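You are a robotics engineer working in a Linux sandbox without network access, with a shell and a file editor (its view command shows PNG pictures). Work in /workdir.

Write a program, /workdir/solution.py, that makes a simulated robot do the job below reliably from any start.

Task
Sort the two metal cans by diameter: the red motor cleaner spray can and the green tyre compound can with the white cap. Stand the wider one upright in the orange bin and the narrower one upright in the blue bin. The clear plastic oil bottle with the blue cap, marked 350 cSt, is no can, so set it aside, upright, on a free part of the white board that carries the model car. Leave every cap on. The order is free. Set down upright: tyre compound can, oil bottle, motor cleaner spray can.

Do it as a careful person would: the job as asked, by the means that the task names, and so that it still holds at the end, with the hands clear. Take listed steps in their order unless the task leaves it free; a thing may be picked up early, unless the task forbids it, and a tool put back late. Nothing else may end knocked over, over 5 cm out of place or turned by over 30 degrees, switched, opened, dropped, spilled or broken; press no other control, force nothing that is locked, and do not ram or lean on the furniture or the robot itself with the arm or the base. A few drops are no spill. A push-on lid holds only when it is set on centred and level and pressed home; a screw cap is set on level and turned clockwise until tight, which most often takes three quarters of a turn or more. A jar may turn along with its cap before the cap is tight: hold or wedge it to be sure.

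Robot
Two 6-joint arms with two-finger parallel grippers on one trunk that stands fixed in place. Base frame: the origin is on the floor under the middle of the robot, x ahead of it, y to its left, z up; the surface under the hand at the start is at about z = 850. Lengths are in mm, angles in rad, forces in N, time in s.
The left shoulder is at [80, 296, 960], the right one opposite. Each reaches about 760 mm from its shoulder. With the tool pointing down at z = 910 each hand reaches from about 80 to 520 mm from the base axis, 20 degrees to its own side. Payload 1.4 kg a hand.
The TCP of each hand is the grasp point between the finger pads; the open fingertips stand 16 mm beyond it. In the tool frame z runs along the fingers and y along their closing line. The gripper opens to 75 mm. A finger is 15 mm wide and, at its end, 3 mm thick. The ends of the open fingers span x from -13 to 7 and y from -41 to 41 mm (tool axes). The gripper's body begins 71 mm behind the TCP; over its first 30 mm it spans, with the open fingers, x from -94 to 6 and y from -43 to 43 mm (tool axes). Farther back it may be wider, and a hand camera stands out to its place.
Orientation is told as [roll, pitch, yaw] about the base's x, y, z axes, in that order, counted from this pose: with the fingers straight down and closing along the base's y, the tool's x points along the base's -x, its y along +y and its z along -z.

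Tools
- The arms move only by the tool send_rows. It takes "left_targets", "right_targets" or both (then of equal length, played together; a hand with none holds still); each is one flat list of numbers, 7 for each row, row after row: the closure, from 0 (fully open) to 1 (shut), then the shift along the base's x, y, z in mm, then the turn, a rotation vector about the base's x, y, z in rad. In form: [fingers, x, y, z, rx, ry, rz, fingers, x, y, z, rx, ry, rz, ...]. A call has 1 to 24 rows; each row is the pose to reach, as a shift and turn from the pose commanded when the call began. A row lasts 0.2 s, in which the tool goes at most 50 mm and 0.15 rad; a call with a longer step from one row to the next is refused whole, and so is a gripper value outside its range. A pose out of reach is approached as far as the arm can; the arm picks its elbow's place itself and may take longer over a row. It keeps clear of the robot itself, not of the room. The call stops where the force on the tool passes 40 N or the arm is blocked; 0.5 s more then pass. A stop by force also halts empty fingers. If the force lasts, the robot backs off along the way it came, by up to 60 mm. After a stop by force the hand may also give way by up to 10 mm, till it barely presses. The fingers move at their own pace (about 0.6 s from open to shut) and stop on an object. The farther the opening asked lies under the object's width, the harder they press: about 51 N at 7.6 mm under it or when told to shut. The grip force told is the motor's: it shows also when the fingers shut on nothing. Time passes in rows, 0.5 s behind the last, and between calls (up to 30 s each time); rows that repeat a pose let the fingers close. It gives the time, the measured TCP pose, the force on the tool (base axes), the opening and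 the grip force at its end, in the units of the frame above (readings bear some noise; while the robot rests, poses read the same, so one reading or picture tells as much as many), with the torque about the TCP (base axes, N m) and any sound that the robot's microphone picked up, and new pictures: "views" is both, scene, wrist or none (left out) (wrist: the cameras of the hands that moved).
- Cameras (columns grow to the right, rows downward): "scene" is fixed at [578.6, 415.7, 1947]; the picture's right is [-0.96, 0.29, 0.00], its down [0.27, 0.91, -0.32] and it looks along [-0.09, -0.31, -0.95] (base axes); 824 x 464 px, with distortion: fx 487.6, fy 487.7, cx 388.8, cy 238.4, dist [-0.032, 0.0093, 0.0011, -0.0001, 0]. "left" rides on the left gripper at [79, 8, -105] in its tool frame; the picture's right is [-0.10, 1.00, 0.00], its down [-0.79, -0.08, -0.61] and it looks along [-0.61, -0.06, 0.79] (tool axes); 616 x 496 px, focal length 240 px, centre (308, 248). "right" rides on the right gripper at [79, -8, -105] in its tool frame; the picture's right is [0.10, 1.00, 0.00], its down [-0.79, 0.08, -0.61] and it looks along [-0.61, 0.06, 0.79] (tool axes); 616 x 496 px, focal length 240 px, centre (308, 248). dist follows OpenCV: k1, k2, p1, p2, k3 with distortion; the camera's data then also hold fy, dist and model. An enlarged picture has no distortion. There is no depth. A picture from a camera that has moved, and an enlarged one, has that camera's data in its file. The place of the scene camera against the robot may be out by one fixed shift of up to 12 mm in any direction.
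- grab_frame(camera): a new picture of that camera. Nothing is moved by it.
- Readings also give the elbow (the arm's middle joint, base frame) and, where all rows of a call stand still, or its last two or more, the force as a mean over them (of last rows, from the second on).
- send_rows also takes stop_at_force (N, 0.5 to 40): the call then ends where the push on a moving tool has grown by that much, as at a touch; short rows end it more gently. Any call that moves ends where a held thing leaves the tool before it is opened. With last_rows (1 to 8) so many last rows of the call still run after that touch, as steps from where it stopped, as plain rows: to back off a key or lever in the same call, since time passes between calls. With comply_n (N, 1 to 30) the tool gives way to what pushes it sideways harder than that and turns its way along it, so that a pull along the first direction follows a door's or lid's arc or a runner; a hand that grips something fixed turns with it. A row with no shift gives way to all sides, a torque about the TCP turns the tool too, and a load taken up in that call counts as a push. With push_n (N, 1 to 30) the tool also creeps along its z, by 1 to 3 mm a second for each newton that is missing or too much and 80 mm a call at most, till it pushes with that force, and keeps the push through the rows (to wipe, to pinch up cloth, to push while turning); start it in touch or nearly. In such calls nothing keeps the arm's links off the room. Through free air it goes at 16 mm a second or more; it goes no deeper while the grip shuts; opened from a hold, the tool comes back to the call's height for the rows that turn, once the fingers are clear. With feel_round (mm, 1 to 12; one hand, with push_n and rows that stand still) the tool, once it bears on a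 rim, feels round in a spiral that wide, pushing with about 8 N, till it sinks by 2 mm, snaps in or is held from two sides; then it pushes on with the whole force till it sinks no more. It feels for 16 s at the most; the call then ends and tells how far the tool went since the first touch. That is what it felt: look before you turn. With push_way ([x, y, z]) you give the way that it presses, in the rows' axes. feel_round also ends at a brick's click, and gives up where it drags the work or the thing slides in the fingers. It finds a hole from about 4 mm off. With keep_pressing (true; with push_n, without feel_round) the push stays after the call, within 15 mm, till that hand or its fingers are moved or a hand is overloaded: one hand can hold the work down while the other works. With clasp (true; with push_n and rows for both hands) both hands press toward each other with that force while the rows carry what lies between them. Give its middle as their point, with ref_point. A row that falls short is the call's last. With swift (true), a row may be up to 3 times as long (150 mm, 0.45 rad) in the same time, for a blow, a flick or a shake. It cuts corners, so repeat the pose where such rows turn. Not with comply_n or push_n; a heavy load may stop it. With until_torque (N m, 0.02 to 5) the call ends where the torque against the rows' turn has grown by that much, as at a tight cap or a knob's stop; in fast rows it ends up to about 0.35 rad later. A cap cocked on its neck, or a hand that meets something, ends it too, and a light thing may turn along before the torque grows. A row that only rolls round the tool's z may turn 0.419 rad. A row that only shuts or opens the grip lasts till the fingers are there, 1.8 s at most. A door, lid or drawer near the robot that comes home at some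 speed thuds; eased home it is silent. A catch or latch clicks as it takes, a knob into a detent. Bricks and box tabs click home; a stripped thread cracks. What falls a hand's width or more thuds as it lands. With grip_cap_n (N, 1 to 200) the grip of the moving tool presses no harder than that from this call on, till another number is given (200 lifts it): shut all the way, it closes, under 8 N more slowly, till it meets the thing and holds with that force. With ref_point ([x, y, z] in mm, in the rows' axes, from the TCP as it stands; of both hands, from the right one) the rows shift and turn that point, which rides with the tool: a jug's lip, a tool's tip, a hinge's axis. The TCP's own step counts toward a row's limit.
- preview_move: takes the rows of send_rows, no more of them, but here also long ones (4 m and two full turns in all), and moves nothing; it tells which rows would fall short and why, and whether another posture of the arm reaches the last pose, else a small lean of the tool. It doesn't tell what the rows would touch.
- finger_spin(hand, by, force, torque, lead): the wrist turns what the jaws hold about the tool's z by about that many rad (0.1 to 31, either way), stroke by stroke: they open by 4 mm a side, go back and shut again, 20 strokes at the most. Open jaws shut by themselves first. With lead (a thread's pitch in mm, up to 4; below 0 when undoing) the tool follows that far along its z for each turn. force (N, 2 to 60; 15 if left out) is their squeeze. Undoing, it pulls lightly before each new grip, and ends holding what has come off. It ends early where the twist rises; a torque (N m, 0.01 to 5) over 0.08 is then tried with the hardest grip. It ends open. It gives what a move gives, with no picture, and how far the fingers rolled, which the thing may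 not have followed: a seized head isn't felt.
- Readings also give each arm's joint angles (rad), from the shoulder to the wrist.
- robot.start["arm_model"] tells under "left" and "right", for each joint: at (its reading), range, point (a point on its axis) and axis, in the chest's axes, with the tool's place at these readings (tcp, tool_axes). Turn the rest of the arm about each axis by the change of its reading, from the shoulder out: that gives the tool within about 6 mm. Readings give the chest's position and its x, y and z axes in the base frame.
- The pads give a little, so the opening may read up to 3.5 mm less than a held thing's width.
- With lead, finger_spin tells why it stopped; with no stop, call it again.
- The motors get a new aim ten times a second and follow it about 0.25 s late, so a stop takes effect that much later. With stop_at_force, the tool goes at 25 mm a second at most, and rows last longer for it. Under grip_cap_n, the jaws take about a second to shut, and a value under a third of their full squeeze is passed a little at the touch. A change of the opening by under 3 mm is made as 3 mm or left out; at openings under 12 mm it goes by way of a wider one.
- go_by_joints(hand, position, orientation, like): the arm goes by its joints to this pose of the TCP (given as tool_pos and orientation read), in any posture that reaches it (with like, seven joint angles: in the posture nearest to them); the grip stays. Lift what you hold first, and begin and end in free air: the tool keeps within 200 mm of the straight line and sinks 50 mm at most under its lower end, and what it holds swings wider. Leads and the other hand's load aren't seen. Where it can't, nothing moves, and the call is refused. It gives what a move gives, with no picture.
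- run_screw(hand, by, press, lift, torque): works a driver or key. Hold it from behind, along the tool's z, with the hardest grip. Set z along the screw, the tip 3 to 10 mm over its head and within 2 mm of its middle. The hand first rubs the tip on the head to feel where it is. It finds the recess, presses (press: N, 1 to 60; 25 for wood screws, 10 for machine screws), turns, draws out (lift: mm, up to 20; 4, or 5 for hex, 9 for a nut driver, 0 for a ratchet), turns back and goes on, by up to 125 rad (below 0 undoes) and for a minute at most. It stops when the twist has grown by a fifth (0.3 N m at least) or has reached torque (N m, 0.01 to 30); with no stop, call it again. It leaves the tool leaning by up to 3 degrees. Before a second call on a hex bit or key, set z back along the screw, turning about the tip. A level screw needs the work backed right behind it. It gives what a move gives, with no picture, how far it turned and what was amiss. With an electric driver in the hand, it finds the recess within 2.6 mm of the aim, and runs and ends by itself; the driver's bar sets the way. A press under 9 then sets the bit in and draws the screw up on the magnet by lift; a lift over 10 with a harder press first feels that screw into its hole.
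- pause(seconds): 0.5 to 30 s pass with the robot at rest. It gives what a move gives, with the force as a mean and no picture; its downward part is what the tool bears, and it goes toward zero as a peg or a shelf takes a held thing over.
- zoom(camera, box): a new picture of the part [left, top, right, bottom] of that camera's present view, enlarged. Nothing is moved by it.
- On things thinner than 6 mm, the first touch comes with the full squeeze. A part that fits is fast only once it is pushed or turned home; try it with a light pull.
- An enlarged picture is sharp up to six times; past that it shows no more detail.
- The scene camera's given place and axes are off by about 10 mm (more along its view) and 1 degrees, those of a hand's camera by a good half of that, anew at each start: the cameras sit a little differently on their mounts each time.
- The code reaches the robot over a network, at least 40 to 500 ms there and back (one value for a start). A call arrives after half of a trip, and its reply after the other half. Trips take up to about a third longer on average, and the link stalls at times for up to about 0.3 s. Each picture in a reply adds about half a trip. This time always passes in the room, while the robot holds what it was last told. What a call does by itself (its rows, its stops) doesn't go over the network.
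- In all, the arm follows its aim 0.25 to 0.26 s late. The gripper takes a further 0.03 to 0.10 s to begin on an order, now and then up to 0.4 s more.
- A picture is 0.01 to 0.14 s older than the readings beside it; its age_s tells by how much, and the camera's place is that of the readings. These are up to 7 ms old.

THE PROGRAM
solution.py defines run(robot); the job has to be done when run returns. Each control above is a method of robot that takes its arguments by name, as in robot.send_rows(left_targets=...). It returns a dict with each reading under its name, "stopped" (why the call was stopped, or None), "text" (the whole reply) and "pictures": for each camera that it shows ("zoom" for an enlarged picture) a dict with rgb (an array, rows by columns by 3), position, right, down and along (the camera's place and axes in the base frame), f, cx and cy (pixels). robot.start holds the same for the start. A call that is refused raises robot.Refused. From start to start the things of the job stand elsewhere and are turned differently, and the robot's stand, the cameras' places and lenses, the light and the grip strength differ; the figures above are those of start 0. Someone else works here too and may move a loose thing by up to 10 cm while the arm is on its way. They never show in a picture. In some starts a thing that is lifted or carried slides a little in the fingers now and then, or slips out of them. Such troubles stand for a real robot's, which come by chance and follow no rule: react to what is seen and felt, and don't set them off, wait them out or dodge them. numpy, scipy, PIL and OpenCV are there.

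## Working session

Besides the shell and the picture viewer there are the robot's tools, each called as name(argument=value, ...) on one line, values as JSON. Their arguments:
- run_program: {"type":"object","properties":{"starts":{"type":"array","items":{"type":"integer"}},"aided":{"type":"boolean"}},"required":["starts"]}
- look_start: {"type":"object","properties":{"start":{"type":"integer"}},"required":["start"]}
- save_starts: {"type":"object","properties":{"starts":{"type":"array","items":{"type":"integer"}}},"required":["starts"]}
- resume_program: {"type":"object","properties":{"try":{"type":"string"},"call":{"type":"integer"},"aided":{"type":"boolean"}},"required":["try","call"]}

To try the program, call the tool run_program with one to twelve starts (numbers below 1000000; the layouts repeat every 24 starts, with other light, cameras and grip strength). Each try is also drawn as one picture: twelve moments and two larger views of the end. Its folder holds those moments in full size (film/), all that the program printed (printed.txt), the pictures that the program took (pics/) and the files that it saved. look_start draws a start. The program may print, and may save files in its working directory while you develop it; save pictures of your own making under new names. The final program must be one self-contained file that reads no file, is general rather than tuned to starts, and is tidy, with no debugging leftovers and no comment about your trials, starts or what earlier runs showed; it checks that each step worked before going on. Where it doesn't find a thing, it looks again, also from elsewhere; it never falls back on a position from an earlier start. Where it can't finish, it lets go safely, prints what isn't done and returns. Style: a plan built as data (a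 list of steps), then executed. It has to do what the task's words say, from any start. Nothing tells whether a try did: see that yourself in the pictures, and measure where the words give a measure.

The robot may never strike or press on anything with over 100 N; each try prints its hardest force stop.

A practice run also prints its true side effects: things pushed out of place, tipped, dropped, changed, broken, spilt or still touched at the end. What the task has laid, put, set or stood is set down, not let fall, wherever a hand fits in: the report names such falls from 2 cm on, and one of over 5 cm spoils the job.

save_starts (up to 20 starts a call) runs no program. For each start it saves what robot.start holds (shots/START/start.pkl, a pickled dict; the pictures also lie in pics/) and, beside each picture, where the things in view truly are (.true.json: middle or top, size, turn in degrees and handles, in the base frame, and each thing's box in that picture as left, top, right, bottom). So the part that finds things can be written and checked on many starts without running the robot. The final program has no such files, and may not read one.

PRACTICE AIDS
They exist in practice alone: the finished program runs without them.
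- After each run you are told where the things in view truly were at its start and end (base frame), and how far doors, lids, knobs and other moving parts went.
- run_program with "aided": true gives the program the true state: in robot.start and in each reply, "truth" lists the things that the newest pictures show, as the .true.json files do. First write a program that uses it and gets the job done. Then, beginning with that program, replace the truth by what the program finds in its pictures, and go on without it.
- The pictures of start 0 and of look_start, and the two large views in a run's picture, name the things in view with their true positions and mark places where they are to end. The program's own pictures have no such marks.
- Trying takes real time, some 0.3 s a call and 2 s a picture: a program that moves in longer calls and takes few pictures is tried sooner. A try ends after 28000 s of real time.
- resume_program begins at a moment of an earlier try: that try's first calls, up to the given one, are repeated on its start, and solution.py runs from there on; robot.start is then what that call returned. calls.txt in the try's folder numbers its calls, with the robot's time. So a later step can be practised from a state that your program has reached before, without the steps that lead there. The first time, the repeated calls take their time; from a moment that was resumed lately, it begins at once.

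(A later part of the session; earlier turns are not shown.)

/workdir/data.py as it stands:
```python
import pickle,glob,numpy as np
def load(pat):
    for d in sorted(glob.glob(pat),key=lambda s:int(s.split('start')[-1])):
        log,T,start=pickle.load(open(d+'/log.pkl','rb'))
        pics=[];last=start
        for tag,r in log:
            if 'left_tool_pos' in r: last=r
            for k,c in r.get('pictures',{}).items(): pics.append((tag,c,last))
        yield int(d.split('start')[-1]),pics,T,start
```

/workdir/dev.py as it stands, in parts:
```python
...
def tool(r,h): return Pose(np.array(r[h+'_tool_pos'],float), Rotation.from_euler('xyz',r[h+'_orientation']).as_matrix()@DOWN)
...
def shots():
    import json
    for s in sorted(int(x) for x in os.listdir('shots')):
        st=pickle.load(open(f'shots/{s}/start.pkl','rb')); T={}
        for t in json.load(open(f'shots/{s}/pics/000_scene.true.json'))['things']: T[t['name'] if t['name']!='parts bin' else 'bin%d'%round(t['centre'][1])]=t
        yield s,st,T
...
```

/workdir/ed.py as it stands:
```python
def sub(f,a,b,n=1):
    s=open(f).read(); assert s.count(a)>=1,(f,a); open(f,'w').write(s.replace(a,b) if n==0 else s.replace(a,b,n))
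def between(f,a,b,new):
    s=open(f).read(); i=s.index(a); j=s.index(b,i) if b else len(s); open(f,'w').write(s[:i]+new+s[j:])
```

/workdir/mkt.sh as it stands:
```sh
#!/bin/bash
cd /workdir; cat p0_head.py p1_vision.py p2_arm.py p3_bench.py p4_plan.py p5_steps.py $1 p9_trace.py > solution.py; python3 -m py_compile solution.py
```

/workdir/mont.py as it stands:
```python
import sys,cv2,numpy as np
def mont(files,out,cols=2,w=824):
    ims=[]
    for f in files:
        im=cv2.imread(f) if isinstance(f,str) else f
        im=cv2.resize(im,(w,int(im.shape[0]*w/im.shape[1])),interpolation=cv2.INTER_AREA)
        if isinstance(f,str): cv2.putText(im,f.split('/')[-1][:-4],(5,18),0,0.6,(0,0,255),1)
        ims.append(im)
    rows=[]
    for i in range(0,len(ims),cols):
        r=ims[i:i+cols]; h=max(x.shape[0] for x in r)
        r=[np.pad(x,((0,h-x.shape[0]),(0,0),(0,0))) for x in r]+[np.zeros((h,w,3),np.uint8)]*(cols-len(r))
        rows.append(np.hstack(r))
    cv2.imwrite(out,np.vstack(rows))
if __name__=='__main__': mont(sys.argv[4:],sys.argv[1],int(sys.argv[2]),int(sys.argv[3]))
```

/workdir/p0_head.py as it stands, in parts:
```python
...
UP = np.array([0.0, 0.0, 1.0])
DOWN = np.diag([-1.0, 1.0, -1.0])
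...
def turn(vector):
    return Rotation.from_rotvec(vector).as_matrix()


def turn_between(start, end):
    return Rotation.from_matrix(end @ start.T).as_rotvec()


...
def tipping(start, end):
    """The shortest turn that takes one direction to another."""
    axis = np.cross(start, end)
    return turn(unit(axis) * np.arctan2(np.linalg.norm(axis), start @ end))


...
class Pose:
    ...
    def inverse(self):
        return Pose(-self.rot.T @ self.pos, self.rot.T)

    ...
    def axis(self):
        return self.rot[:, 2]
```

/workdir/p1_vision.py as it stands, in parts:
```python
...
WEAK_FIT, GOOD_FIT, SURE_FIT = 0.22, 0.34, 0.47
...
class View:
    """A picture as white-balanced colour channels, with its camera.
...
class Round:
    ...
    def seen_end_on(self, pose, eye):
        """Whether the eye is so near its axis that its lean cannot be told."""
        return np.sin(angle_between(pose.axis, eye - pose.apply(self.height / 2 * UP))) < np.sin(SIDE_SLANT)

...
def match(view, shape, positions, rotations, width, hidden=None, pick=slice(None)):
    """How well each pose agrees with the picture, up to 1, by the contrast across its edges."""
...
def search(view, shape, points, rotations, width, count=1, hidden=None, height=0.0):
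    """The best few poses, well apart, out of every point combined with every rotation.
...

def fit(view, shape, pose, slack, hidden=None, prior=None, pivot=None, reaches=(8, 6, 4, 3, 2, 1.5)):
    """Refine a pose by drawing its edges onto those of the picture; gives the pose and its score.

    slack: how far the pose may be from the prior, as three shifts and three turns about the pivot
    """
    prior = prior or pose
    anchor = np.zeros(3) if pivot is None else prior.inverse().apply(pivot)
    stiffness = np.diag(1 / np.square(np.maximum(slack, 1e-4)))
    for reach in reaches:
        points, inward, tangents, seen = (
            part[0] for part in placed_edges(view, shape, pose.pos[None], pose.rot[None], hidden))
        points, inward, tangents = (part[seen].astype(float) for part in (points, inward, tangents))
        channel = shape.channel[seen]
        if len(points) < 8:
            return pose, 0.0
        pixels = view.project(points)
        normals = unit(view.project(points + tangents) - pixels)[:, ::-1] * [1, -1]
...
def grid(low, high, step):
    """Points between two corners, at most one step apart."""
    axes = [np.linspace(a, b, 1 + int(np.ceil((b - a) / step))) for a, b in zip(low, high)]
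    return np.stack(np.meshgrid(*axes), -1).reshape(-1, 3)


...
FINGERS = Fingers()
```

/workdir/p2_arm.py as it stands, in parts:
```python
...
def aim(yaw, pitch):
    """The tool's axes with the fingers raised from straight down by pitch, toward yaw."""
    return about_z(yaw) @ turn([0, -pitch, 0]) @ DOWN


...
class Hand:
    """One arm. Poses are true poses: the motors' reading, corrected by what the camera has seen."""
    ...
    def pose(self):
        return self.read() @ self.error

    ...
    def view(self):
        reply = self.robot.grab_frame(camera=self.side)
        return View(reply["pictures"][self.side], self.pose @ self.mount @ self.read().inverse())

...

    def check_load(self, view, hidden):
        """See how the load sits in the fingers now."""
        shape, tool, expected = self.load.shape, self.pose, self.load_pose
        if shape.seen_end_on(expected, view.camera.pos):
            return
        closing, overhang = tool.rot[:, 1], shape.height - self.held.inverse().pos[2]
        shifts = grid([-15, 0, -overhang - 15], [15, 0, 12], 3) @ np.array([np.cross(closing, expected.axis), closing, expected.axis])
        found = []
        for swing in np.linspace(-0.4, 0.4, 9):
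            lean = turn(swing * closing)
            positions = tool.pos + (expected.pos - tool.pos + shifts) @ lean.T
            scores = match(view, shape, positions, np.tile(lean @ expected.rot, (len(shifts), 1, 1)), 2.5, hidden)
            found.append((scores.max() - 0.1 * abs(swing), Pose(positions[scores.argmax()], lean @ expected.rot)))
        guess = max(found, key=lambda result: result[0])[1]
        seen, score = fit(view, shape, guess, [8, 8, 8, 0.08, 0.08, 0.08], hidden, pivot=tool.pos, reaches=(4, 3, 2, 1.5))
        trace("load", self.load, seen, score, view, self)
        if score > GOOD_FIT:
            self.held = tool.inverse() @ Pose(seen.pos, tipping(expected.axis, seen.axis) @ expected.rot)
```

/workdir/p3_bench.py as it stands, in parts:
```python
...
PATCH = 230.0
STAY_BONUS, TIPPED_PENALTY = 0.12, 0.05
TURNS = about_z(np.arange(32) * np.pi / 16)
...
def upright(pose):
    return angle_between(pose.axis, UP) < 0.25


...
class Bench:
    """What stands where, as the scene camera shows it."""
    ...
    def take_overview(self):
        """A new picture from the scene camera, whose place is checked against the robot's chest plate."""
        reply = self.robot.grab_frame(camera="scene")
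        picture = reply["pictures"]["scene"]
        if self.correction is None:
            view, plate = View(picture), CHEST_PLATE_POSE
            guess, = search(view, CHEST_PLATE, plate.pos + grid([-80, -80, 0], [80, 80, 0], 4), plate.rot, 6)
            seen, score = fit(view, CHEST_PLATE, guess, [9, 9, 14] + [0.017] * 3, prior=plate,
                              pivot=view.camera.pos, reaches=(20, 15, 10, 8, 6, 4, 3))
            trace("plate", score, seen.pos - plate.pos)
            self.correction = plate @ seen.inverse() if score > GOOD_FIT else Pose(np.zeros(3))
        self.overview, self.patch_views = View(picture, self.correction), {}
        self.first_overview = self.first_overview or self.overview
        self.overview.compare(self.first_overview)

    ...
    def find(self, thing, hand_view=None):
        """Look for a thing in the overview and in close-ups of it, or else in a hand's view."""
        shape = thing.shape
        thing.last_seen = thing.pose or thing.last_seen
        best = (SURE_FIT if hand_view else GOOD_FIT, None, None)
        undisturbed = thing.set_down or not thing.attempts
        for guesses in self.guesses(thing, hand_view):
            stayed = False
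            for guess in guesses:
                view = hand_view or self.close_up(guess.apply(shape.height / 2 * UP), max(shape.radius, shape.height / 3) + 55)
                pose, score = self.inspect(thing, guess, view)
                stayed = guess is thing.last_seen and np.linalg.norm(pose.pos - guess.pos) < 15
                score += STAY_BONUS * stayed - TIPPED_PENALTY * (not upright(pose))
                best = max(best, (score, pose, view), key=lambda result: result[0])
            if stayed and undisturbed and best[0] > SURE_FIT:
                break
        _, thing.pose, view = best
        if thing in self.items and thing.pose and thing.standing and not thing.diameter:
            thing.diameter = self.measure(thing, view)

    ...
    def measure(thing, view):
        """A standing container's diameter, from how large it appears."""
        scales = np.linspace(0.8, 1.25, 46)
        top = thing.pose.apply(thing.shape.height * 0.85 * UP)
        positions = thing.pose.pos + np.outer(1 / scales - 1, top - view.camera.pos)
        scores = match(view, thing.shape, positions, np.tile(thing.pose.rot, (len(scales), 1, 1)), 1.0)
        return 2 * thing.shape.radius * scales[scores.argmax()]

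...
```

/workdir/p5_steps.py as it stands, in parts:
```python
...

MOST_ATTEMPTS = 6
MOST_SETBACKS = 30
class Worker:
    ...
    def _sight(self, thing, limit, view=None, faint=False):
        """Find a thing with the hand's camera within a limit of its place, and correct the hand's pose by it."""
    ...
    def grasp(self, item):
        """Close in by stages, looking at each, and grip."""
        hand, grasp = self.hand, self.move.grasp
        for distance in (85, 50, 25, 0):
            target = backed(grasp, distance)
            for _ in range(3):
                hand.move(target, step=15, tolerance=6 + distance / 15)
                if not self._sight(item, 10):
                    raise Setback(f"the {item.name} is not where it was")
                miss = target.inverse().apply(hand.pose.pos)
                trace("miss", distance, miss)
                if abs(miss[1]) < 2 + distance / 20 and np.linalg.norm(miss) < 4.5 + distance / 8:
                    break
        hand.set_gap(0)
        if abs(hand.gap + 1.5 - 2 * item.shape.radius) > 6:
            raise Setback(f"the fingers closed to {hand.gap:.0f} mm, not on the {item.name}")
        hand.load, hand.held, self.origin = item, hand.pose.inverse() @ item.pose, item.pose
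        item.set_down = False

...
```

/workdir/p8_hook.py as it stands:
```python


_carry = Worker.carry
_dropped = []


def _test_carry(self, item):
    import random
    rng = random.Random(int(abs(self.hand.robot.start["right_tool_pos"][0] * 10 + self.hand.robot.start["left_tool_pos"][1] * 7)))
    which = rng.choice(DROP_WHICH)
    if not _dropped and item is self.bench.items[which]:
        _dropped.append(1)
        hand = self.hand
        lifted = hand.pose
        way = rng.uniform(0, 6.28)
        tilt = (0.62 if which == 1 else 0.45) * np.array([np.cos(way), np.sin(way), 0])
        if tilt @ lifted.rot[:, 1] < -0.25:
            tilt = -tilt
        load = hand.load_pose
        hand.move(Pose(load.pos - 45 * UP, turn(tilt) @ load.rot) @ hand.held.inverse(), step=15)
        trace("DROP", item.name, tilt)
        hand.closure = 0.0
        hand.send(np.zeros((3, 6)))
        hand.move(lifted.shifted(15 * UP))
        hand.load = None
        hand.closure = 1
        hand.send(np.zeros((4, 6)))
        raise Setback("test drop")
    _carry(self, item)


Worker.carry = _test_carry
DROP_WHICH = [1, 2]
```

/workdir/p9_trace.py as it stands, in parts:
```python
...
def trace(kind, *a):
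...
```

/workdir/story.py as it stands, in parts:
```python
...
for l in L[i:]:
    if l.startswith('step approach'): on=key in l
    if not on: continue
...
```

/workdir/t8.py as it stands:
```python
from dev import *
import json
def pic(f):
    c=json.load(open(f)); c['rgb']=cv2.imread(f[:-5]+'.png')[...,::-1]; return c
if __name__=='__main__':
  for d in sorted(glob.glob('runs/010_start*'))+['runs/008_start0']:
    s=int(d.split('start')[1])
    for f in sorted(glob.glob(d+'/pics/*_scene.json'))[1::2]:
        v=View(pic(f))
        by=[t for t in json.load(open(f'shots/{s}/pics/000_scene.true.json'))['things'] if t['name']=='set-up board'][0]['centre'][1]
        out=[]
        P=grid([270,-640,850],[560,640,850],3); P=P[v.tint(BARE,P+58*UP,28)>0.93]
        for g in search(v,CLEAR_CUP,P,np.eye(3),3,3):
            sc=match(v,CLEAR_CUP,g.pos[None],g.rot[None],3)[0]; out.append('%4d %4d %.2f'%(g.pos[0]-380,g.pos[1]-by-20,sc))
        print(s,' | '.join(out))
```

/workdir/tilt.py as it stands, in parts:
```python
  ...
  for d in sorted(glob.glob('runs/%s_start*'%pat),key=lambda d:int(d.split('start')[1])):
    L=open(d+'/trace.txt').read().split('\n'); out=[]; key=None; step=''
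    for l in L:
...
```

```bash
cd /workdir && cat > t21.py <<'E'
# in-hand pictures with a nominal expected pose, all in the tool frame
from t8 import *
import re,dev
num=lambda f:int(f.split('/')[-1].split('_')[0])
def cam(c): return Pose(np.array(c['position'],float),np.column_stack([c[x] for x in ('right','down','along')]))
def cases(d):
    s=int(d.split('start')[1]); st=pickle.load(open(f'shots/{s}/start.pkl','rb'))
    fs=sorted(glob.glob(d+'/pics/*_left.json')+glob.glob(d+'/pics/*_right.json'),key=num)[2:]
    M={}
    for side,f in zip(('left','right'),fs[:2]):
        intool=tool(st,side).inverse()@cam(st['pictures'][side]); c=pic(f); t=cam(c)@intool.inverse()
        v=View(c); g,=search(v,FINGERS,t.pos+grid([-18]*3,[18]*3,3),t.rot,2)
        seen,sc=fit(v,FINGERS,g,[8]*3+[0.01]*3,prior=t,reaches=(4,3,2,1.5)); M[side]=seen.inverse()@t@intool
    k=2; prev=''; B=dev.Bench(None); out=[]
    for l in open(d+'/trace.txt'):
        if l.startswith('DROP') or 'SETB' in l: break
        if l.startswith('step approach'): item=next(i for i in B.items if i.name in l)
        if l.startswith('move'):
            side=l.split()[1]; pitch=float(l.split()[3]); h=float(re.search(r'grasp \[(.*?)\]',l)[1].split()[2])-850; first=True
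        if l.startswith('load') or (l.startswith('sight') and not prev.startswith('load')):
            if l.startswith('load'):
                assert side in fs[k],(d,l,fs[k])
                out.append((fs[k],(M[side].pos,M[side].rot),item.name,pitch,h,first,l)); first=False
            k+=1
        prev=l
    return out
if __name__=='__main__':
    A=[]
    for d in sorted(glob.glob('runs/01[4-7]_start*')):
        try: A+=cases(d)
        except Exception as e: print(d,repr(e)[:200])
    d='runs/017_start2'
    pickle.dump(A,open('loads.pkl','wb')); print(len(A))
E
python3 t21.py; grep -n -E "^(sight|load|DROP)" runs/017_start2/trace.txt | cut -c1-40 | tail -32; ls runs/017_start2/pics | grep -E "(left|right).json" | tail -12 | tr '\n' ' '
```

```text
345
131:sight 19 tyre compo off 1 [ 1.5 -0.1
134:sight 20 tyre compo off 1 [ 0.2  0.2
144:load 21 tyre compo slid [-0.1  0.  -
150:DROP tyre compound can [-0.55  0.28 
186:sight 22 tyre compo off 12 [-12.1   
189:sight 23 tyre compo off 2 [ 1.7 -1.5
192:sight 24 tyre compo off 2 [ 1.7 -1.4
195:sight 25 tyre compo off 2 [ 1.7 -1.5
198:sight 26 tyre compo off 3 [ 1.5 -2.4
201:sight 27 tyre compo off 1 [-0.1 -0.9
204:sight 28 tyre compo off 1 [-0.1  0.1
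213:load 29 tyre compo slid [ 1.1  0.  -
218:load 30 tyre compo slid [-1.4  0.7  
219:sight 31 blue bin off 15 [-8.7 12.3 
222:load 32 tyre compo slid [-1.3 -0.3 -
223:sight 33 blue bin off 3 [ 3.1 -0.9  
226:load 34 tyre compo slid [-0.5  0.   
227:sight 35 blue bin off 1 [0.2 0.5 0.3
232:load 36 tyre compo slid [ 0.7  0.3 -
233:sight 37 blue bin off 0 [ 0.1  0.4 -
237:load 38 tyre compo slid [ 0.1 -0.2 -
262:sight 39 oil bottle off 2 [-2.1  0.6
265:sight 40 oil bottle off 2 [ 0.9 -1.5
268:sight 41 oil bottle off 2 [ 0.5 -1.1
271:sight 42 oil bottle off 1 [-0.8  0.2
274:sight 43 oil bottle off 1 [-0.7 -0.2
284:load 44 oil bottle slid [-4.6  6.  -
291:load 45 oil bottle slid [0.5 0.1 1. 
292:sight 46 white boar off 8 [9.  3.  0
297:load 47 oil bottle slid [ 1.7  0.1 -
298:sight 48 white boar off 1 [-0.9  0.5
303:load 49 oil bottle slid [-0.8 -0.2 -
187_right.json 190_right.json 192_right.json 211_left.json 213_left.json 215_left.json 217_left.json 219_left.json 226_left.json 229_left.json 232_left.json 235_left.json 
```

```bash
cd /workdir && sed -i "s/if l.startswith('DROP') or 'SETB' in l: break/if (l.startswith('DROP') or 'SETB' in l) and (not d.endswith('017_start2') or 'does not' in l): break/" t21.py && python3 t21.py && cat > t22.py <<'E'
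from t8 import *
import dev,time
from multiprocessing import Pool
cam=lambda c: Pose(np.array(c['position'],float),np.column_stack([c[x] for x in ('right','down','along')]))
A=pickle.load(open('loads.pkl','rb'))
def one(a):
    f,M,name,pitch,h,first,l=a
    c=pic(f); B=dev.Bench(None); item=next(i for i in B.items if i.name==name)
    t=Pose(np.array([400.,0,950]),aim(0.7,pitch))
    v=View(c,t@Pose(*M)@cam(c).inverse())
    H=dev.Hand(None,'left',{'left_tool_pos':t.pos,'left_orientation':Rotation.from_matrix(t.rot@DOWN).as_euler('xyz')})
    H.load=item; H.held=Pose(h*UP,aim(0,pitch)).inverse(); e=H.load_pose; log=[]
    dev.trace=lambda k,*x: log.append(x[2])
    for _ in range(REP): H.check_load(v,None)
    n=H.load_pose; r=np.degrees(t.rot.T@turn_between(e.rot,n.rot))
    return f[5:-5],name[:3],h,pitch,log[-1],r[1],np.hypot(r[0],r[2]),(n.pos-e.pos)@e.axis,np.linalg.norm(np.cross(n.pos-e.pos,e.axis))
REP=int(sys.argv[1]) if len(sys.argv)>1 else 1
if __name__=='__main__':
    R=Pool(2).map(one,A)
    for n in ('mot','tyr','oil'):
        X=np.array([r[4:] for r in R if r[1]==n]); print(n,len(X),'score min %.2f med %.2f'%(X[:,0].min(),np.median(X[:,0])),'swing mean %.1f sd %.1f max %.1f'%(X[:,1].mean(),X[:,1].std(),abs(X[:,1]).max()),'side %.1f max %.1f'%(X[:,2].mean(),X[:,2].max()),'across %.1f max %.1f'%(X[:,4].mean(),X[:,4].max()))
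    for r in R:
        if abs(r[5])>6 or r[6]>6 or r[4]<0.4 or r[8]>10 or '017_start2/pics/2[23]' in r[0][:20]+'[23]': print(r[0],r[1],np.round(r[2:],2).tolist())
E
time python3 t22.py
```

```text
355
mot 164 score min 0.61 med 0.78 swing mean -0.8 sd 0.8 max 2.9 side 0.2 max 1.1 across 4.4 max 18.4
tyr 111 score min 0.29 med 0.72 swing mean -0.2 sd 1.8 max 5.7 side 0.3 max 1.1 across 1.8 max 8.2
oil 80 score min 0.54 med 0.67 swing mean 0.9 sd 1.1 max 5.4 side 0.4 max 1.8 across 2.3 max 7.7
015_start14/pics/067_left mot [122.1, 0.7, 0.83, -0.29, 0.59, -22.54, 18.37]
015_start14/pics/070_left mot [122.1, 0.7, 0.78, -1.96, 0.19, -24.51, 15.26]
015_start14/pics/074_left mot [122.1, 0.7, 0.68, -1.5, 0.27, -25.06, 15.69]
015_start14/pics/076_left mot [122.1, 0.7, 0.67, -1.66, 0.23, -24.89, 15.48]
015_start14/pics/079_left mot [122.1, 0.7, 0.72, -1.55, 0.19, -24.99, 15.65]
015_start14/pics/081_left mot [122.1, 0.7, 0.78, -1.59, 0.22, -24.88, 15.76]
015_start2/pics/070_left mot [122.1, 0.7, 0.84, -0.92, 0.39, -16.96, 14.67]
015_start2/pics/074_left mot [122.1, 0.7, 0.78, -2.51, 1.12, -17.91, 15.59]
015_start2/pics/077_left mot [122.1, 0.7, 0.77, -2.55, 1.06, -17.91, 15.5]
015_start2/pics/079_left mot [122.1, 0.7, 0.78, -2.52, 1.13, -17.95, 15.52]
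015_start2/pics/082_left mot [122.1, 0.7, 0.78, -1.69, 1.09, -18.48, 16.98]
015_start23/pics/072_left mot [122.0, 0.69, 0.82, -1.62, 0.26, -12.14, 12.63]
015_start23/pics/075_left mot [122.0, 0.69, 0.75, -1.63, 0.13, -12.14, 12.55]
015_start23/pics/078_left mot [122.0, 0.69, 0.71, -1.53, 0.12, -12.17, 12.63]
015_start23/pics/081_left mot [122.0, 0.69, 0.71, -1.69, 0.1, -11.92, 12.56]
015_start23/pics/084_left mot [122.0, 0.69, 0.74, -1.68, 0.44, -11.94, 12.53]
015_start23/pics/086_left mot [122.0, 0.69, 0.79, -1.35, 0.39, -12.01, 13.27]
015_start4/pics/128_right tyr [54.1, 0.7, 0.4, 0.36, 0.72, 1.64, 1.69]
017_start2/pics/073_left mot [122.1, 0.7, 0.84, -0.83, 0.02, -18.72, 15.35]
017_start2/pics/077_left mot [122.1, 0.7, 0.78, -0.94, 0.16, -18.68, 15.11]
017_start2/pics/080_left mot [122.1, 0.7, 0.76, -1.15, 0.07, -18.48, 14.87]
017_start2/pics/082_left mot [122.1, 0.7, 0.79, -0.97, 0.16, -18.62, 15.17]
017_start2/pics/085_left mot [122.1, 0.7, 0.78, -0.47, 0.1, -18.66, 16.33]
017_start22/pics/128_right tyr [36.0, 0.51, 0.38, 2.98, 0.19, -1.69, 1.36]
017_start4/pics/139_right tyr [36.0, 0.6, 0.29, 0.0, 0.0, 0.0, 0.0]
017_start6/pics/073_left mot [122.0, 0.7, 0.82, -1.69, 0.53, -15.97, 14.09]
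017_start6/pics/077_left mot [122.0, 0.7, 0.77, -1.79, 0.6, -15.95, 13.91]
017_start6/pics/081_left mot [122.0, 0.7, 0.79, -1.82, 0.71, -15.93, 13.85]
017_start6/pics/083_left mot [122.0, 0.7, 0.78, -1.79, 0.79, -15.97, 13.84]
017_start6/pics/086_left mot [122.0, 0.7, 0.8, -1.72, 0.74, -15.97, 13.97]
017_start6/pics/088_left mot [122.0, 0.7, 0.82, -1.06, 0.74, -16.2, 15.21]
real	0m36.256s
user	0m58.174s
sys	0m11.990s
```

```bash
cd /workdir && cat > /tmp/e1.py <<'E'
from ed import *
between('p2_arm.py','    def check_load(self, view, hidden):','        trace("load"','''    def check_load(self, view, hidden):
        """See how far the load has slid. A swing between the fingers shows poorly, so it needs a far better match."""
        shape, tool, expected = self.load.shape, self.pose, self.load_pose
        if shape.seen_end_on(expected, view.camera.pos):
            return
        closing, overhang = tool.rot[:, 1], shape.height - self.held.inverse().pos[2]
        axes = np.array([np.cross(closing, expected.axis), closing, expected.axis])
        shifts = grid([-21, 0, -overhang - 15], [21, 0, 12], 3) @ axes
        found = []
        for swing in np.linspace(-0.4, 0.4, 5):
            lean = turn(swing * closing)
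            positions = tool.pos + (expected.pos - tool.pos + shifts) @ lean.T
            scores = match(view, shape, positions, np.tile(lean @ expected.rot, (len(shifts), 1, 1)), 2.5, hidden)
            found.append((scores.max() - 0.8 * abs(swing), Pose(positions[scores.argmax()], lean @ expected.rot)))
        guess = max(found, key=lambda result: result[0])[1]
        seen, score = fit(view, shape, guess, [8, 8, 8, 0.06, 0.012, 0.01], hidden, pivot=tool.pos,
                          reaches=(4, 3, 2, 1.5), axes=axes)
''')
sub('p1_vision.py','reaches=(8, 6, 4, 3, 2, 1.5)):','reaches=(8, 6, 4, 3, 2, 1.5), axes=np.eye(3)):')
sub('p1_vision.py','as three shifts and three turns about the pivot','as shifts along the axes and turns about them at the pivot')
sub('p1_vision.py','''    stiffness = np.diag(1 / np.square(np.maximum(slack, 1e-4)))
''','''    springs = np.kron(np.eye(2), axes) / np.maximum(slack, 1e-4)[:, None]
    stiffness = springs.T @ springs
''')
E
sed -i 's/    H.load=item; H.held=Pose(h\*UP,aim(0,pitch)).inverse(); e=H.load_pose; log=\[\]/    H.load=item; H.held=Pose(h*UP,aim(0,pitch)).inverse(); e=H.load_pose; log=[]\n    rg=np.random.default_rng(len(l)+int(h*10)+int(f.split("\/")[-1][:3])); H.held=Pose(rg.normal(0,2.5,3)*(REP>1),turn(rg.normal(0,0.02,3)*(REP>1)))@H.held/; s/ or r\[8\]>10//' t22.py
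echo OLD; python3 t22.py 4; PYTHONPATH=. python3 /tmp/e1.py; echo NEW; python3 t22.py 4
```

```text
OLD
mot 164 score min 0.43 med 0.78 swing mean -0.2 sd 3.1 max 27.4 side 1.3 max 3.3 across 5.7 max 50.6
tyr 111 score min 0.29 med 0.72 swing mean -0.1 sd 1.9 max 5.7 side 0.9 max 3.2 across 1.8 max 7.8
oil 80 score min 0.52 med 0.67 swing mean 1.6 sd 3.2 max 17.1 side 1.3 max 3.0 across 2.6 max 8.9
014_start13/pics/068_left mot [122.1, 0.7, 0.5, 13.57, 2.73, -80.61, 50.12]
014_start15/pics/073_right mot [122.1, 0.7, 0.48, 9.02, 2.75, -81.1, 35.9]
014_start15/pics/109_right oil [64.0, 0.8, 0.52, 11.84, 1.6, -3.37, 4.81]
014_start6/pics/069_left mot [122.0, 0.7, 0.49, 11.64, 2.75, -80.79, 42.25]
015_start14/pics/079_left mot [122.1, 0.7, 0.43, 27.42, 3.05, -35.3, 50.6]
015_start20/pics/071_left mot [121.9, 0.75, 0.45, 8.88, 3.09, -82.68, 36.68]
015_start23/pics/084_left mot [122.0, 0.69, 0.62, 11.52, 3.29, -18.09, 37.4]
015_start4/pics/128_right tyr [54.1, 0.7, 0.4, 0.68, 2.85, 1.56, 1.3]
016_start16/pics/157_right oil [64.1, 0.8, 0.61, 12.78, 1.17, -15.41, 4.45]
017_start2/pics/229_left oil [54.1, 0.7, 0.6, 16.49, 2.14, -4.36, 8.14]
017_start2/pics/235_left oil [54.1, 0.7, 0.59, 17.14, 0.75, -4.07, 8.89]
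017_start22/pics/128_right tyr [36.0, 0.51, 0.38, 4.0, 0.72, -2.19, 1.74]
017_start22/pics/159_left oil [54.1, 0.69, 0.52, 6.13, 0.84, 1.44, 2.55]
017_start4/pics/139_right tyr [36.0, 0.6, 0.29, -0.53, 2.5, 1.15, 1.72]
NEW
mot 164 score min 0.57 med 0.78 swing mean -0.7 sd 1.2 max 12.0 side 1.2 max 5.0 across 4.6 max 41.8
tyr 111 score min 0.30 med 0.72 swing mean -0.2 sd 0.9 max 2.4 side 0.9 max 3.2 across 1.9 max 7.6
oil 80 score min 0.51 med 0.66 swing mean 0.4 sd 0.9 max 2.3 side 1.2 max 3.1 across 2.2 max 7.9
015_start2/pics/079_left mot [122.1, 0.7, 0.57, 11.96, 5.04, -25.88, 41.84]
017_start22/pics/128_right tyr [36.0, 0.51, 0.37, -1.54, 0.77, 0.51, 1.55]
017_start4/pics/139_right tyr [36.0, 0.6, 0.3, -0.53, 2.5, 1.15, 1.72]
```

```bash
cd /workdir && python3 mont.py v/a.png 3 520 runs/015_start2/pics/079_left.png runs/017_start22/pics/128_right.png runs/017_start4/pics/139_right.png
```

```text
(no output)
```

View /workdir/v/a.png

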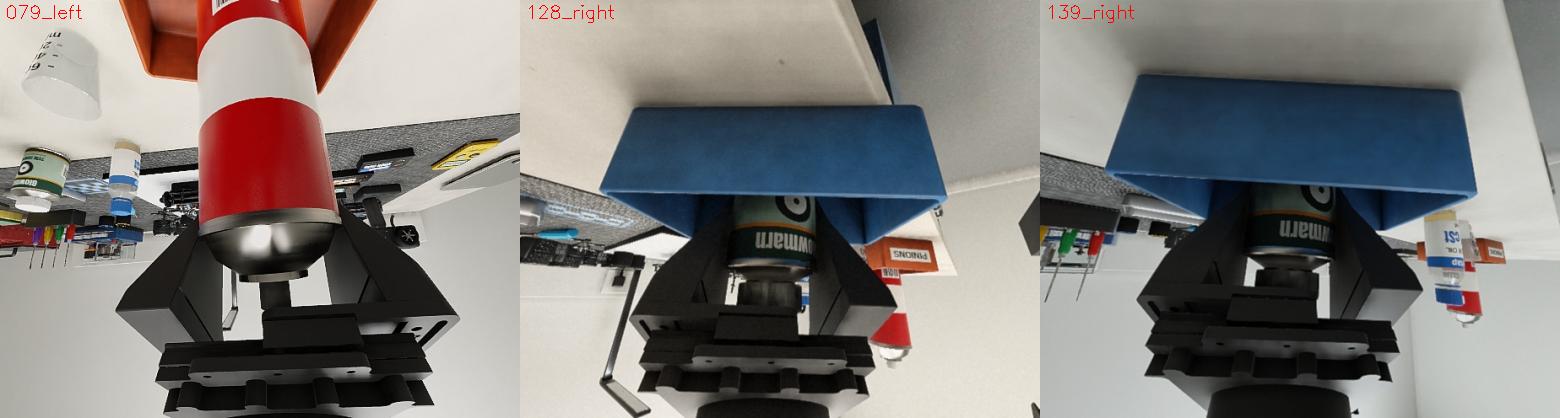

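```bash
cd /workdir && cat > /tmp/e1.py <<'E'
from ed import *
sub('p2_arm.py','''        shape, tool, expected = self.load.shape, self.pose, self.load_pose
        if shape.seen_end_on''','''        shape, tool, held = self.load.shape, self.pose, self.held
        expected = tool @ Pose(held.pos * [1, 0, 1], tipping(held.axis, held.axis * [1, 0, 1]) @ held.rot)
        if shape.seen_end_on''')
sub('p2_arm.py','shape.height - self.held.inverse().pos[2]','shape.height - held.inverse().pos[2]')
sub('p2_arm.py','grid([-21, 0, -overhang - 15], [21, 0, 12], 3)','grid([-21, -2, -overhang - 15], [21, 2, 12], 3)')
E
PYTHONPATH=. python3 /tmp/e1.py; time python3 t22.py 1;  python3 t22.py 4
```

```text
mot 164 score min 0.61 med 0.78 swing mean -0.5 sd 0.4 max 1.8 side 0.2 max 1.2 across 4.5 max 18.5
tyr 111 score min 0.30 med 0.72 swing mean -0.0 sd 0.1 max 0.3 side 0.3 max 1.1 across 2.0 max 7.8
oil 80 score min 0.52 med 0.66 swing mean 0.1 sd 0.1 max 0.5 side 0.4 max 1.6 across 2.1 max 7.8
015_start4/pics/128_right tyr [54.1, 0.7, 0.4, 0.03, 0.76, 1.76, 2.1]
017_start22/pics/128_right tyr [36.0, 0.51, 0.38, 0.02, 0.07, -0.45, 1.28]
017_start4/pics/139_right tyr [36.0, 0.6, 0.3, 0.0, 0.0, 0.0, 0.0]
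mot 164 score min 0.60 med 0.78 swing mean -0.8 sd 0.7 max 2.7 side 1.2 max 3.4 across 4.5 max 18.2
tyr 111 score min 0.29 med 0.72 swing mean -0.2 sd 0.9 max 2.4 side 0.8 max 3.2 across 1.9 max 7.6
oil 80 score min 0.51 med 0.66 swing mean 0.3 sd 0.9 max 2.3 side 1.2 max 3.1 across 2.2 max 7.9
015_start4/pics/128_right tyr [54.1, 0.7, 0.4, -0.46, 2.85, 2.13, 1.73]
017_start22/pics/128_right tyr [36.0, 0.51, 0.37, -1.51, 0.77, 0.3, 2.2]
017_start4/pics/139_right tyr [36.0, 0.6, 0.29, -0.53, 2.5, 1.15, 1.72]
real	1m47.713s
user	3m7.324s
sys	0m22.831s
```

```bash
cd /workdir && python3 story.py 017_start0 oil; python3 story.py 017_start13 oil; python3 story.py 017_start16 oil
```

```text
== 017_start0
   T[517,50,869]/90 !test drop
move left pitch 0.81 grasp [525.2 33.1 874.8] swing -0.48 target [441.6 117.4 868.5] cost 392.5 None 855.0
   s36:2:0.56 s37:8:0.55 s38:4:0.35 s39:3:0.16 !le is not where it was
move left pitch 0.53 grasp [525.5 33.6 876.4] swing -0.48 target [390. 105.2 868.5] cost 390.0 None 855.0
   s40:6:0.67 s41:4:0.7 s42:5:0.66 s43:4:0.57 s44:3:0.47 s45:2:0.44 T[517,52,889]/90 T[497,62,936]/91 L46:-1,3,17,8,5,-0:0.18 T[371,70,944]/94 T[364,73,913]/95 L47:-0,-1,-0,-0,0,-0:0.48 T[368,71,876]/96 L48:0,0,0,-0,0,0:0.5 L49:-0,0,0,0,-0,0:0.5 T[373,69,869]/90 s50:15:0.76
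move right pitch 0.73 grasp [369.2 58.8 873.4] swing -0.11 target [385. 65.2 850. ] cost 127.7 None 855.0
   s51:7:0.56 s52:1:0.53 s53:1:0.57 s54:0:0.65 s55:1:0.71 T[367,70,876]/88 T[369,72,892]/90 T[371,74,935]/90 T[317,8,996]/51 T[373,39,992]/2 T[377,47,950]/2 T[378,49,919]/3 T[379,47,906]/3
move right pitch 0.45 grasp [361.1 1.8 919.1] swing -0.57 target [385. 65.2 850. ] cost 118.5 None 855.0
   s56:18:0.3 s57:3:0.31 s58:11:0.39 !le is not where it was
move right pitch 0.56 grasp [356.4 3.6 918.4] swing -1.03 target [350. 65.2 850. ] cost 119.4 None 855.0
   s59:7:0.29 s60:8:0.31 s61:16:0.38 !le is not where it was
== 017_start13
   T[534,28,870]/88 !test drop
move left pitch 0.63 grasp [541.5 26.3 873.6] swing 0.48 target [310. -18.2 868.5] cost 394.5 None 855.0
   s35:6:0.49 s36:4:0.48 s37:4:0.5 s38:5:0.41 s39:4:0.23 s40:4:0.35 s41:4:0.15 !le is not where it was
move left pitch 0.62 grasp [541.5 26.3 873.7] swing 0.47 target [310. -18.2 868.5] cost 394.5 None 855.0
   s42:3:0.55 s43:4:0.52 s44:3:0.51 s45:3:0.4 s46:3:0.14 !le is not where it was
move left pitch 0.62 grasp [541.4 26.2 873.8] swing 0.48 target [310. -18.2 868.5] cost 394.4 None 855.0
   s47:7:0.55 s48:4:0.52 s49:2:0.5 s50:3:0.37 s51:2:0.11 !le is not where it was
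move left pitch 0.62 grasp [541.5 26.3 874. ] swing 0.47 target [310. -18.2 868.5] cost 394.3 None 855.0
   s52:7:0.55 s53:3:0.52 s54:1:0.51 s55:3:0.33 s56:2:0.1 !le is not where it was
move left pitch 0.62 grasp [541.5 26.3 874.1] swing 0.47 target [310. -18.2 868.5] cost 394.3 None 855.0
   s57:7:0.55 s58:3:0.52 s59:1:0.51 s60:3:0.32 s61:1:0.09 !le is not where it was
== 017_start16
   T[460,-85,869]/90 !test drop
move right pitch 0.33 grasp [465.5 -73.5 873.5] swing 0.4 target [ 476.6 -247.9 868.5] cost 385.9 None 855.0
   s35:4:0.65 s36:7:0.71 s37:3:0.68 s38:2:0.63 s39:2:0.52 T[457,-85,884]/92 T[453,-86,932]/92 L40:0,1,-1,0,-0,0:0.41 T[452,-197,943]/91 T[460,-200,925]/91 T[461,-201,916]/92 L41:-1,-0,0,-0,-0,-0:0.34 T[462,-199,869]/92 L42:0,-0,1,-0,-0,0:0.34 L43:0,-0,0,-0,-0,-0:0.34
move right pitch 0.27 grasp [ 456.9 -186.6 873.5] swing -1.46 target [ 472.2 -130.6 868.5] cost 334.5 None 855.0
   s44:28:0.7 s45:1:0.67 s46:2:0.65 s47:2:0.63 s48:1:0.57 T[457,-201,881]/90 T[462,-201,889]/91 T[461,-201,935]/91 L49:-4,13,-46,28,11,1:0.8 T[485,-264,1002]/28 T[482,-262,991]/27 T[484,-264,953]/27 T[482,-263,918]/27 T[482,-263,905]/26 T[490,-225,869]/90
move right pitch 0.03 grasp [ 491.1 -211.7 873.5] swing 1.17 target [ 472.2 -130.6 868.5] cost 349.6 None 855.0
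   s50:3:0.75 s51:1:0.72 s52:1:0.69 s53:1:0.69 s54:12:0.56 !le is not where it was
move right pitch 0.02 grasp [ 491.1 -211.7 873.6] swing 1.17 target [ 472.2 -130.6 868.5] cost 349.4 None 855.0
   s55:5:0.76 s56:1:0.71 s57:1:0.71 s58:1:0.69 s59:1:0.68 T[484,-225,881]/91 T[488,-225,889]/91 T[490,-225,936]/91 L60:-2,-1,3,-4,1,-1:0.67 T[362,-413,940]/88 T[352,-415,912]/88 L61:-3,0,-2,1,3,-0:0.63 L62:0,0,0,0,-0,-0:0.64 T[358,-415,896]/93 L63:0,0,0,0,-0,0:0.63 T[358,-415,869]/91 L64:-0,-0,-0,0,0,-0:0.64
move right pitch 0.72 grasp [ 347.2 -408.3 873.6] swing -0.02 target [ 350. -413. 850.] cost 123.8 None 855.0
   s65:7:0.55 s66:1:0.53 s67:1:0.6 s68:0:0.63 s69:1:0.75 T[353,-415,919]/91 T[288,-384,984]/51 T[356,-399,992]/2 T[357,-400,949]/2 T[357,-400,916]/2 T[357,-398,905]/2
```

```bash
cd /workdir && python3 mont.py v/a.png 3 530 runs/017_start16/fit048* runs/017_start16/fit049* runs/017_start16/fit054* runs/017_start13/fit045* runs/017_start13/fit046* runs/017_start0/fit046* runs/017_start0/fit056* ; grep -n "inspect oil" runs/017_start0/trace.txt | tail -24 | cut -c1-120
```

```text
457:inspect oil bottle [307.17  44.71 868.6 ] [ 0.79 -0.62 -0.  ] 0.24
458:inspect oil bottle [412.3   94.76 868.52] [-0.5  -0.87 -0.  ] 0.27
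459:inspect oil bottle [334.49  41.39 853.04] [ 0.56 -0.43  0.71] 0.25
460:inspect oil bottle [348.4  -32.89 866.65] [0.25 0.58 0.78] 0.74
490:inspect oil bottle [339.65 -31.51 867.38] [0.33 0.57 0.76] 0.74
491:inspect oil bottle [379.72  36.9  850.13] [-0.01 -0.01  1.  ] 0.61
492:inspect oil bottle [344.69 -97.76 852.99] [ 0.02 -0.01  1.  ] 0.27
493:inspect oil bottle [357.66 -31.   852.99] [ 0.   -0.01  1.  ] 0.21
494:inspect oil bottle [405.63  74.38 849.99] [0. 0. 1.] 0.04
495:inspect oil bottle [440.64 -72.22 871.48] [-0.75  0.66  0.  ] 0.27
496:inspect oil bottle [307.27  44.63 868.6 ] [ 0.79 -0.62 -0.  ] 0.22
497:inspect oil bottle [412.26  94.7  868.49] [-0.5  -0.87  0.  ] 0.27
498:inspect oil bottle [334.46  41.41 853.03] [ 0.56 -0.43  0.71] 0.24
499:inspect oil bottle [345.23 -32.75 867.34] [0.28 0.58 0.77] 0.74
527:inspect oil bottle [338.24 -31.81 867.86] [0.34 0.57 0.75] 0.52
528:inspect oil bottle [379.74  36.9  850.13] [-0.01 -0.01  1.  ] 0.61
529:inspect oil bottle [344.62 -97.72 852.99] [ 0.02 -0.    1.  ] 0.28
530:inspect oil bottle [358.11 -30.34 852.97] [0.01 0.   1.  ] 0.15
531:inspect oil bottle [405.49  74.32 849.99] [0. 0. 1.] 0.04
532:inspect oil bottle [436.9  -74.13 871.46] [-0.7   0.71  0.  ] 0.32
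533:inspect oil bottle [306.91  43.8  868.57] [ 0.8  -0.61 -0.  ] 0.21
534:inspect oil bottle [412.13  94.73 868.5 ] [-0.49 -0.87  0.  ] 0.27
535:inspect oil bottle [334.8   41.11 852.77] [ 0.56 -0.43  0.71] 0.24
536:inspect oil bottle [346.82 -32.91 867.2 ] [0.27 0.58 0.77] 0.74
```

View /workdir/v/a.png

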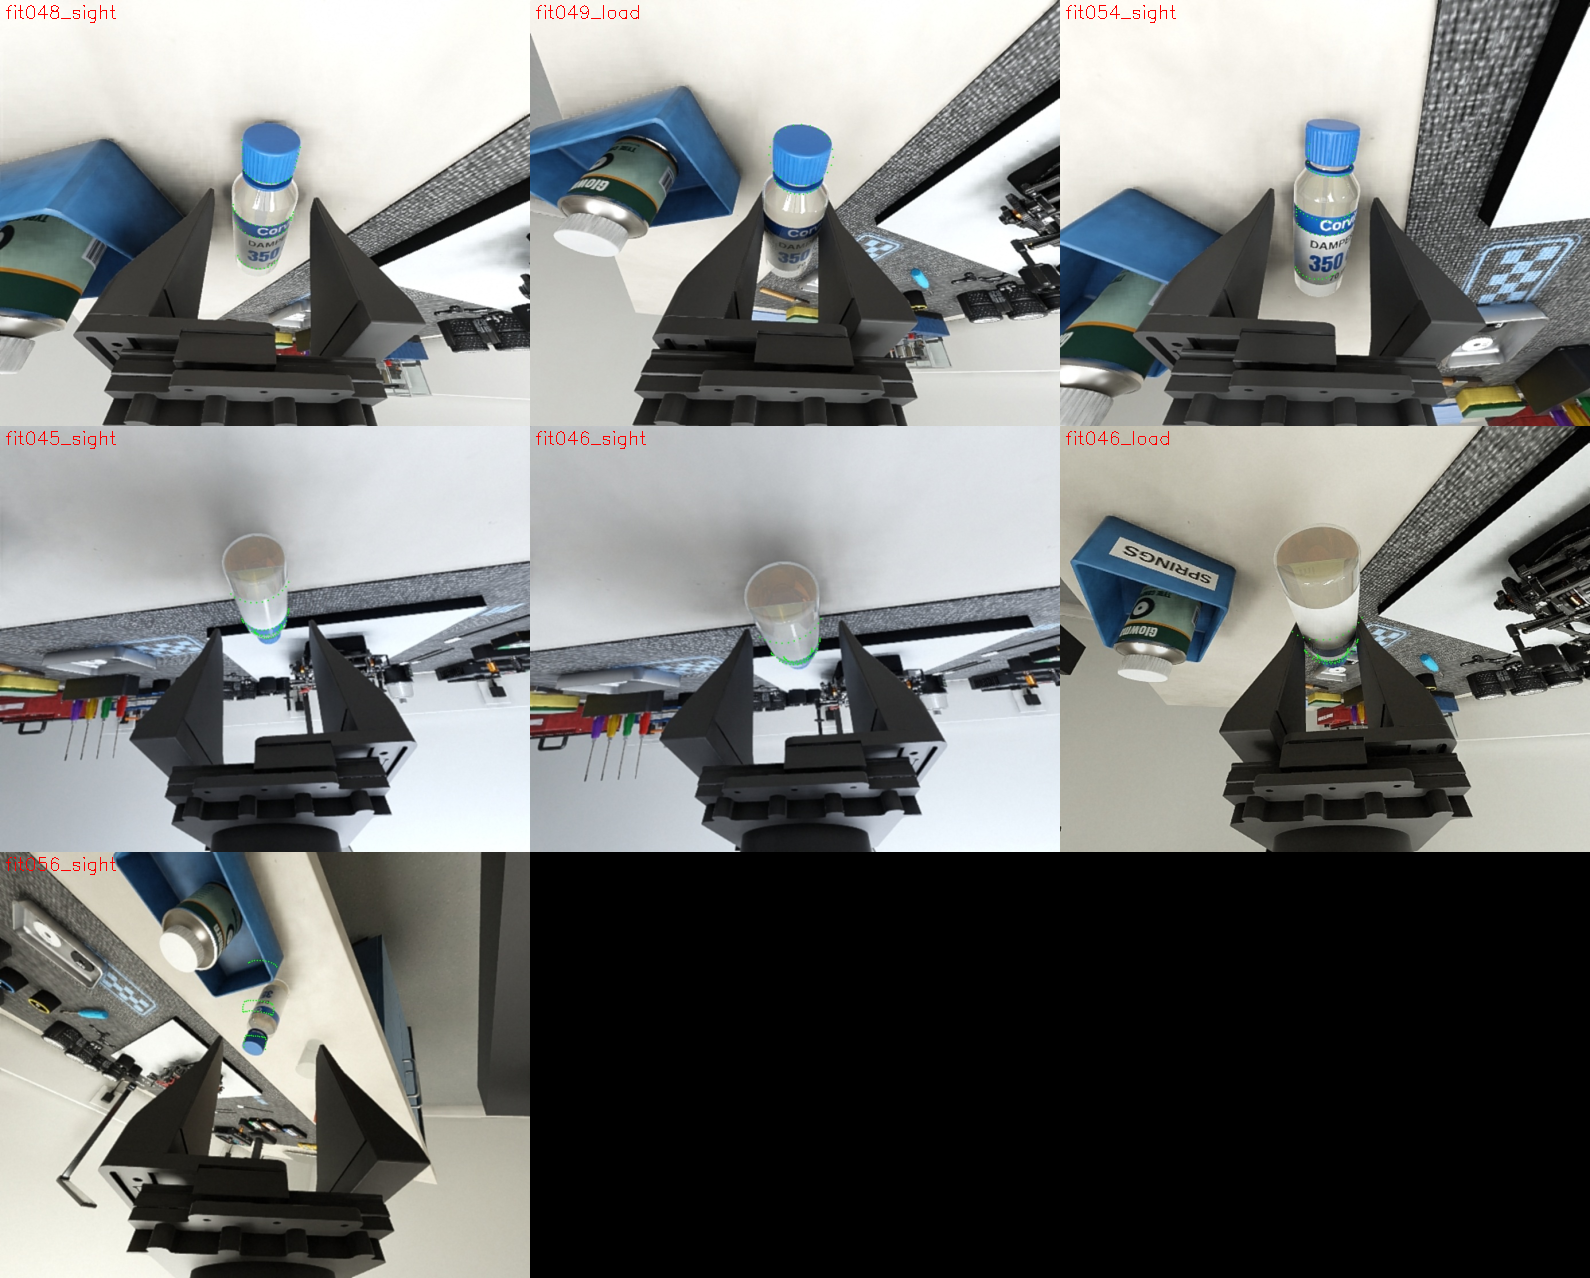

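```bash
cd /workdir && cat > /tmp/e1.py <<'E'
from ed import *
sub('p2_arm.py','''        if score > GOOD_FIT:
            self.held =''','''        if score > GOOD_FIT and not shape.seen_end_on(seen, view.camera.pos):
            self.held =''')
sub('p3_bench.py','STAY_BONUS, TIPPED_PENALTY = 0.12, 0.05','STAY_BONUS, LYING_PENALTY, LEANING_PENALTY = 0.12, 0.05, 0.2')
sub('p3_bench.py','''                score += STAY_BONUS * stayed - TIPPED_PENALTY * (not upright(pose))
''','''                score += STAY_BONUS * stayed
                if not upright(pose):
                    score -= LYING_PENALTY if abs(pose.axis[2]) < 0.25 else LEANING_PENALTY
''')
sub('p5_steps.py','''                if not self._sight(item, 10):
''','''                if not self._sight(item, 10) and (item.standing or distance > 25):
''')
sub('p5_steps.py','"""Close in by stages, looking at each, and grip."""','"""Close in by stages, looking at each, and grip. A lying container may show too little from close by."""')
sub('p5_steps.py','MOST_ATTEMPTS = 6','MOST_ATTEMPTS = 9')
E
PYTHONPATH=. python3 /tmp/e1.py; ./mkt.sh p8_hook.py
```

```text
(no output)
```

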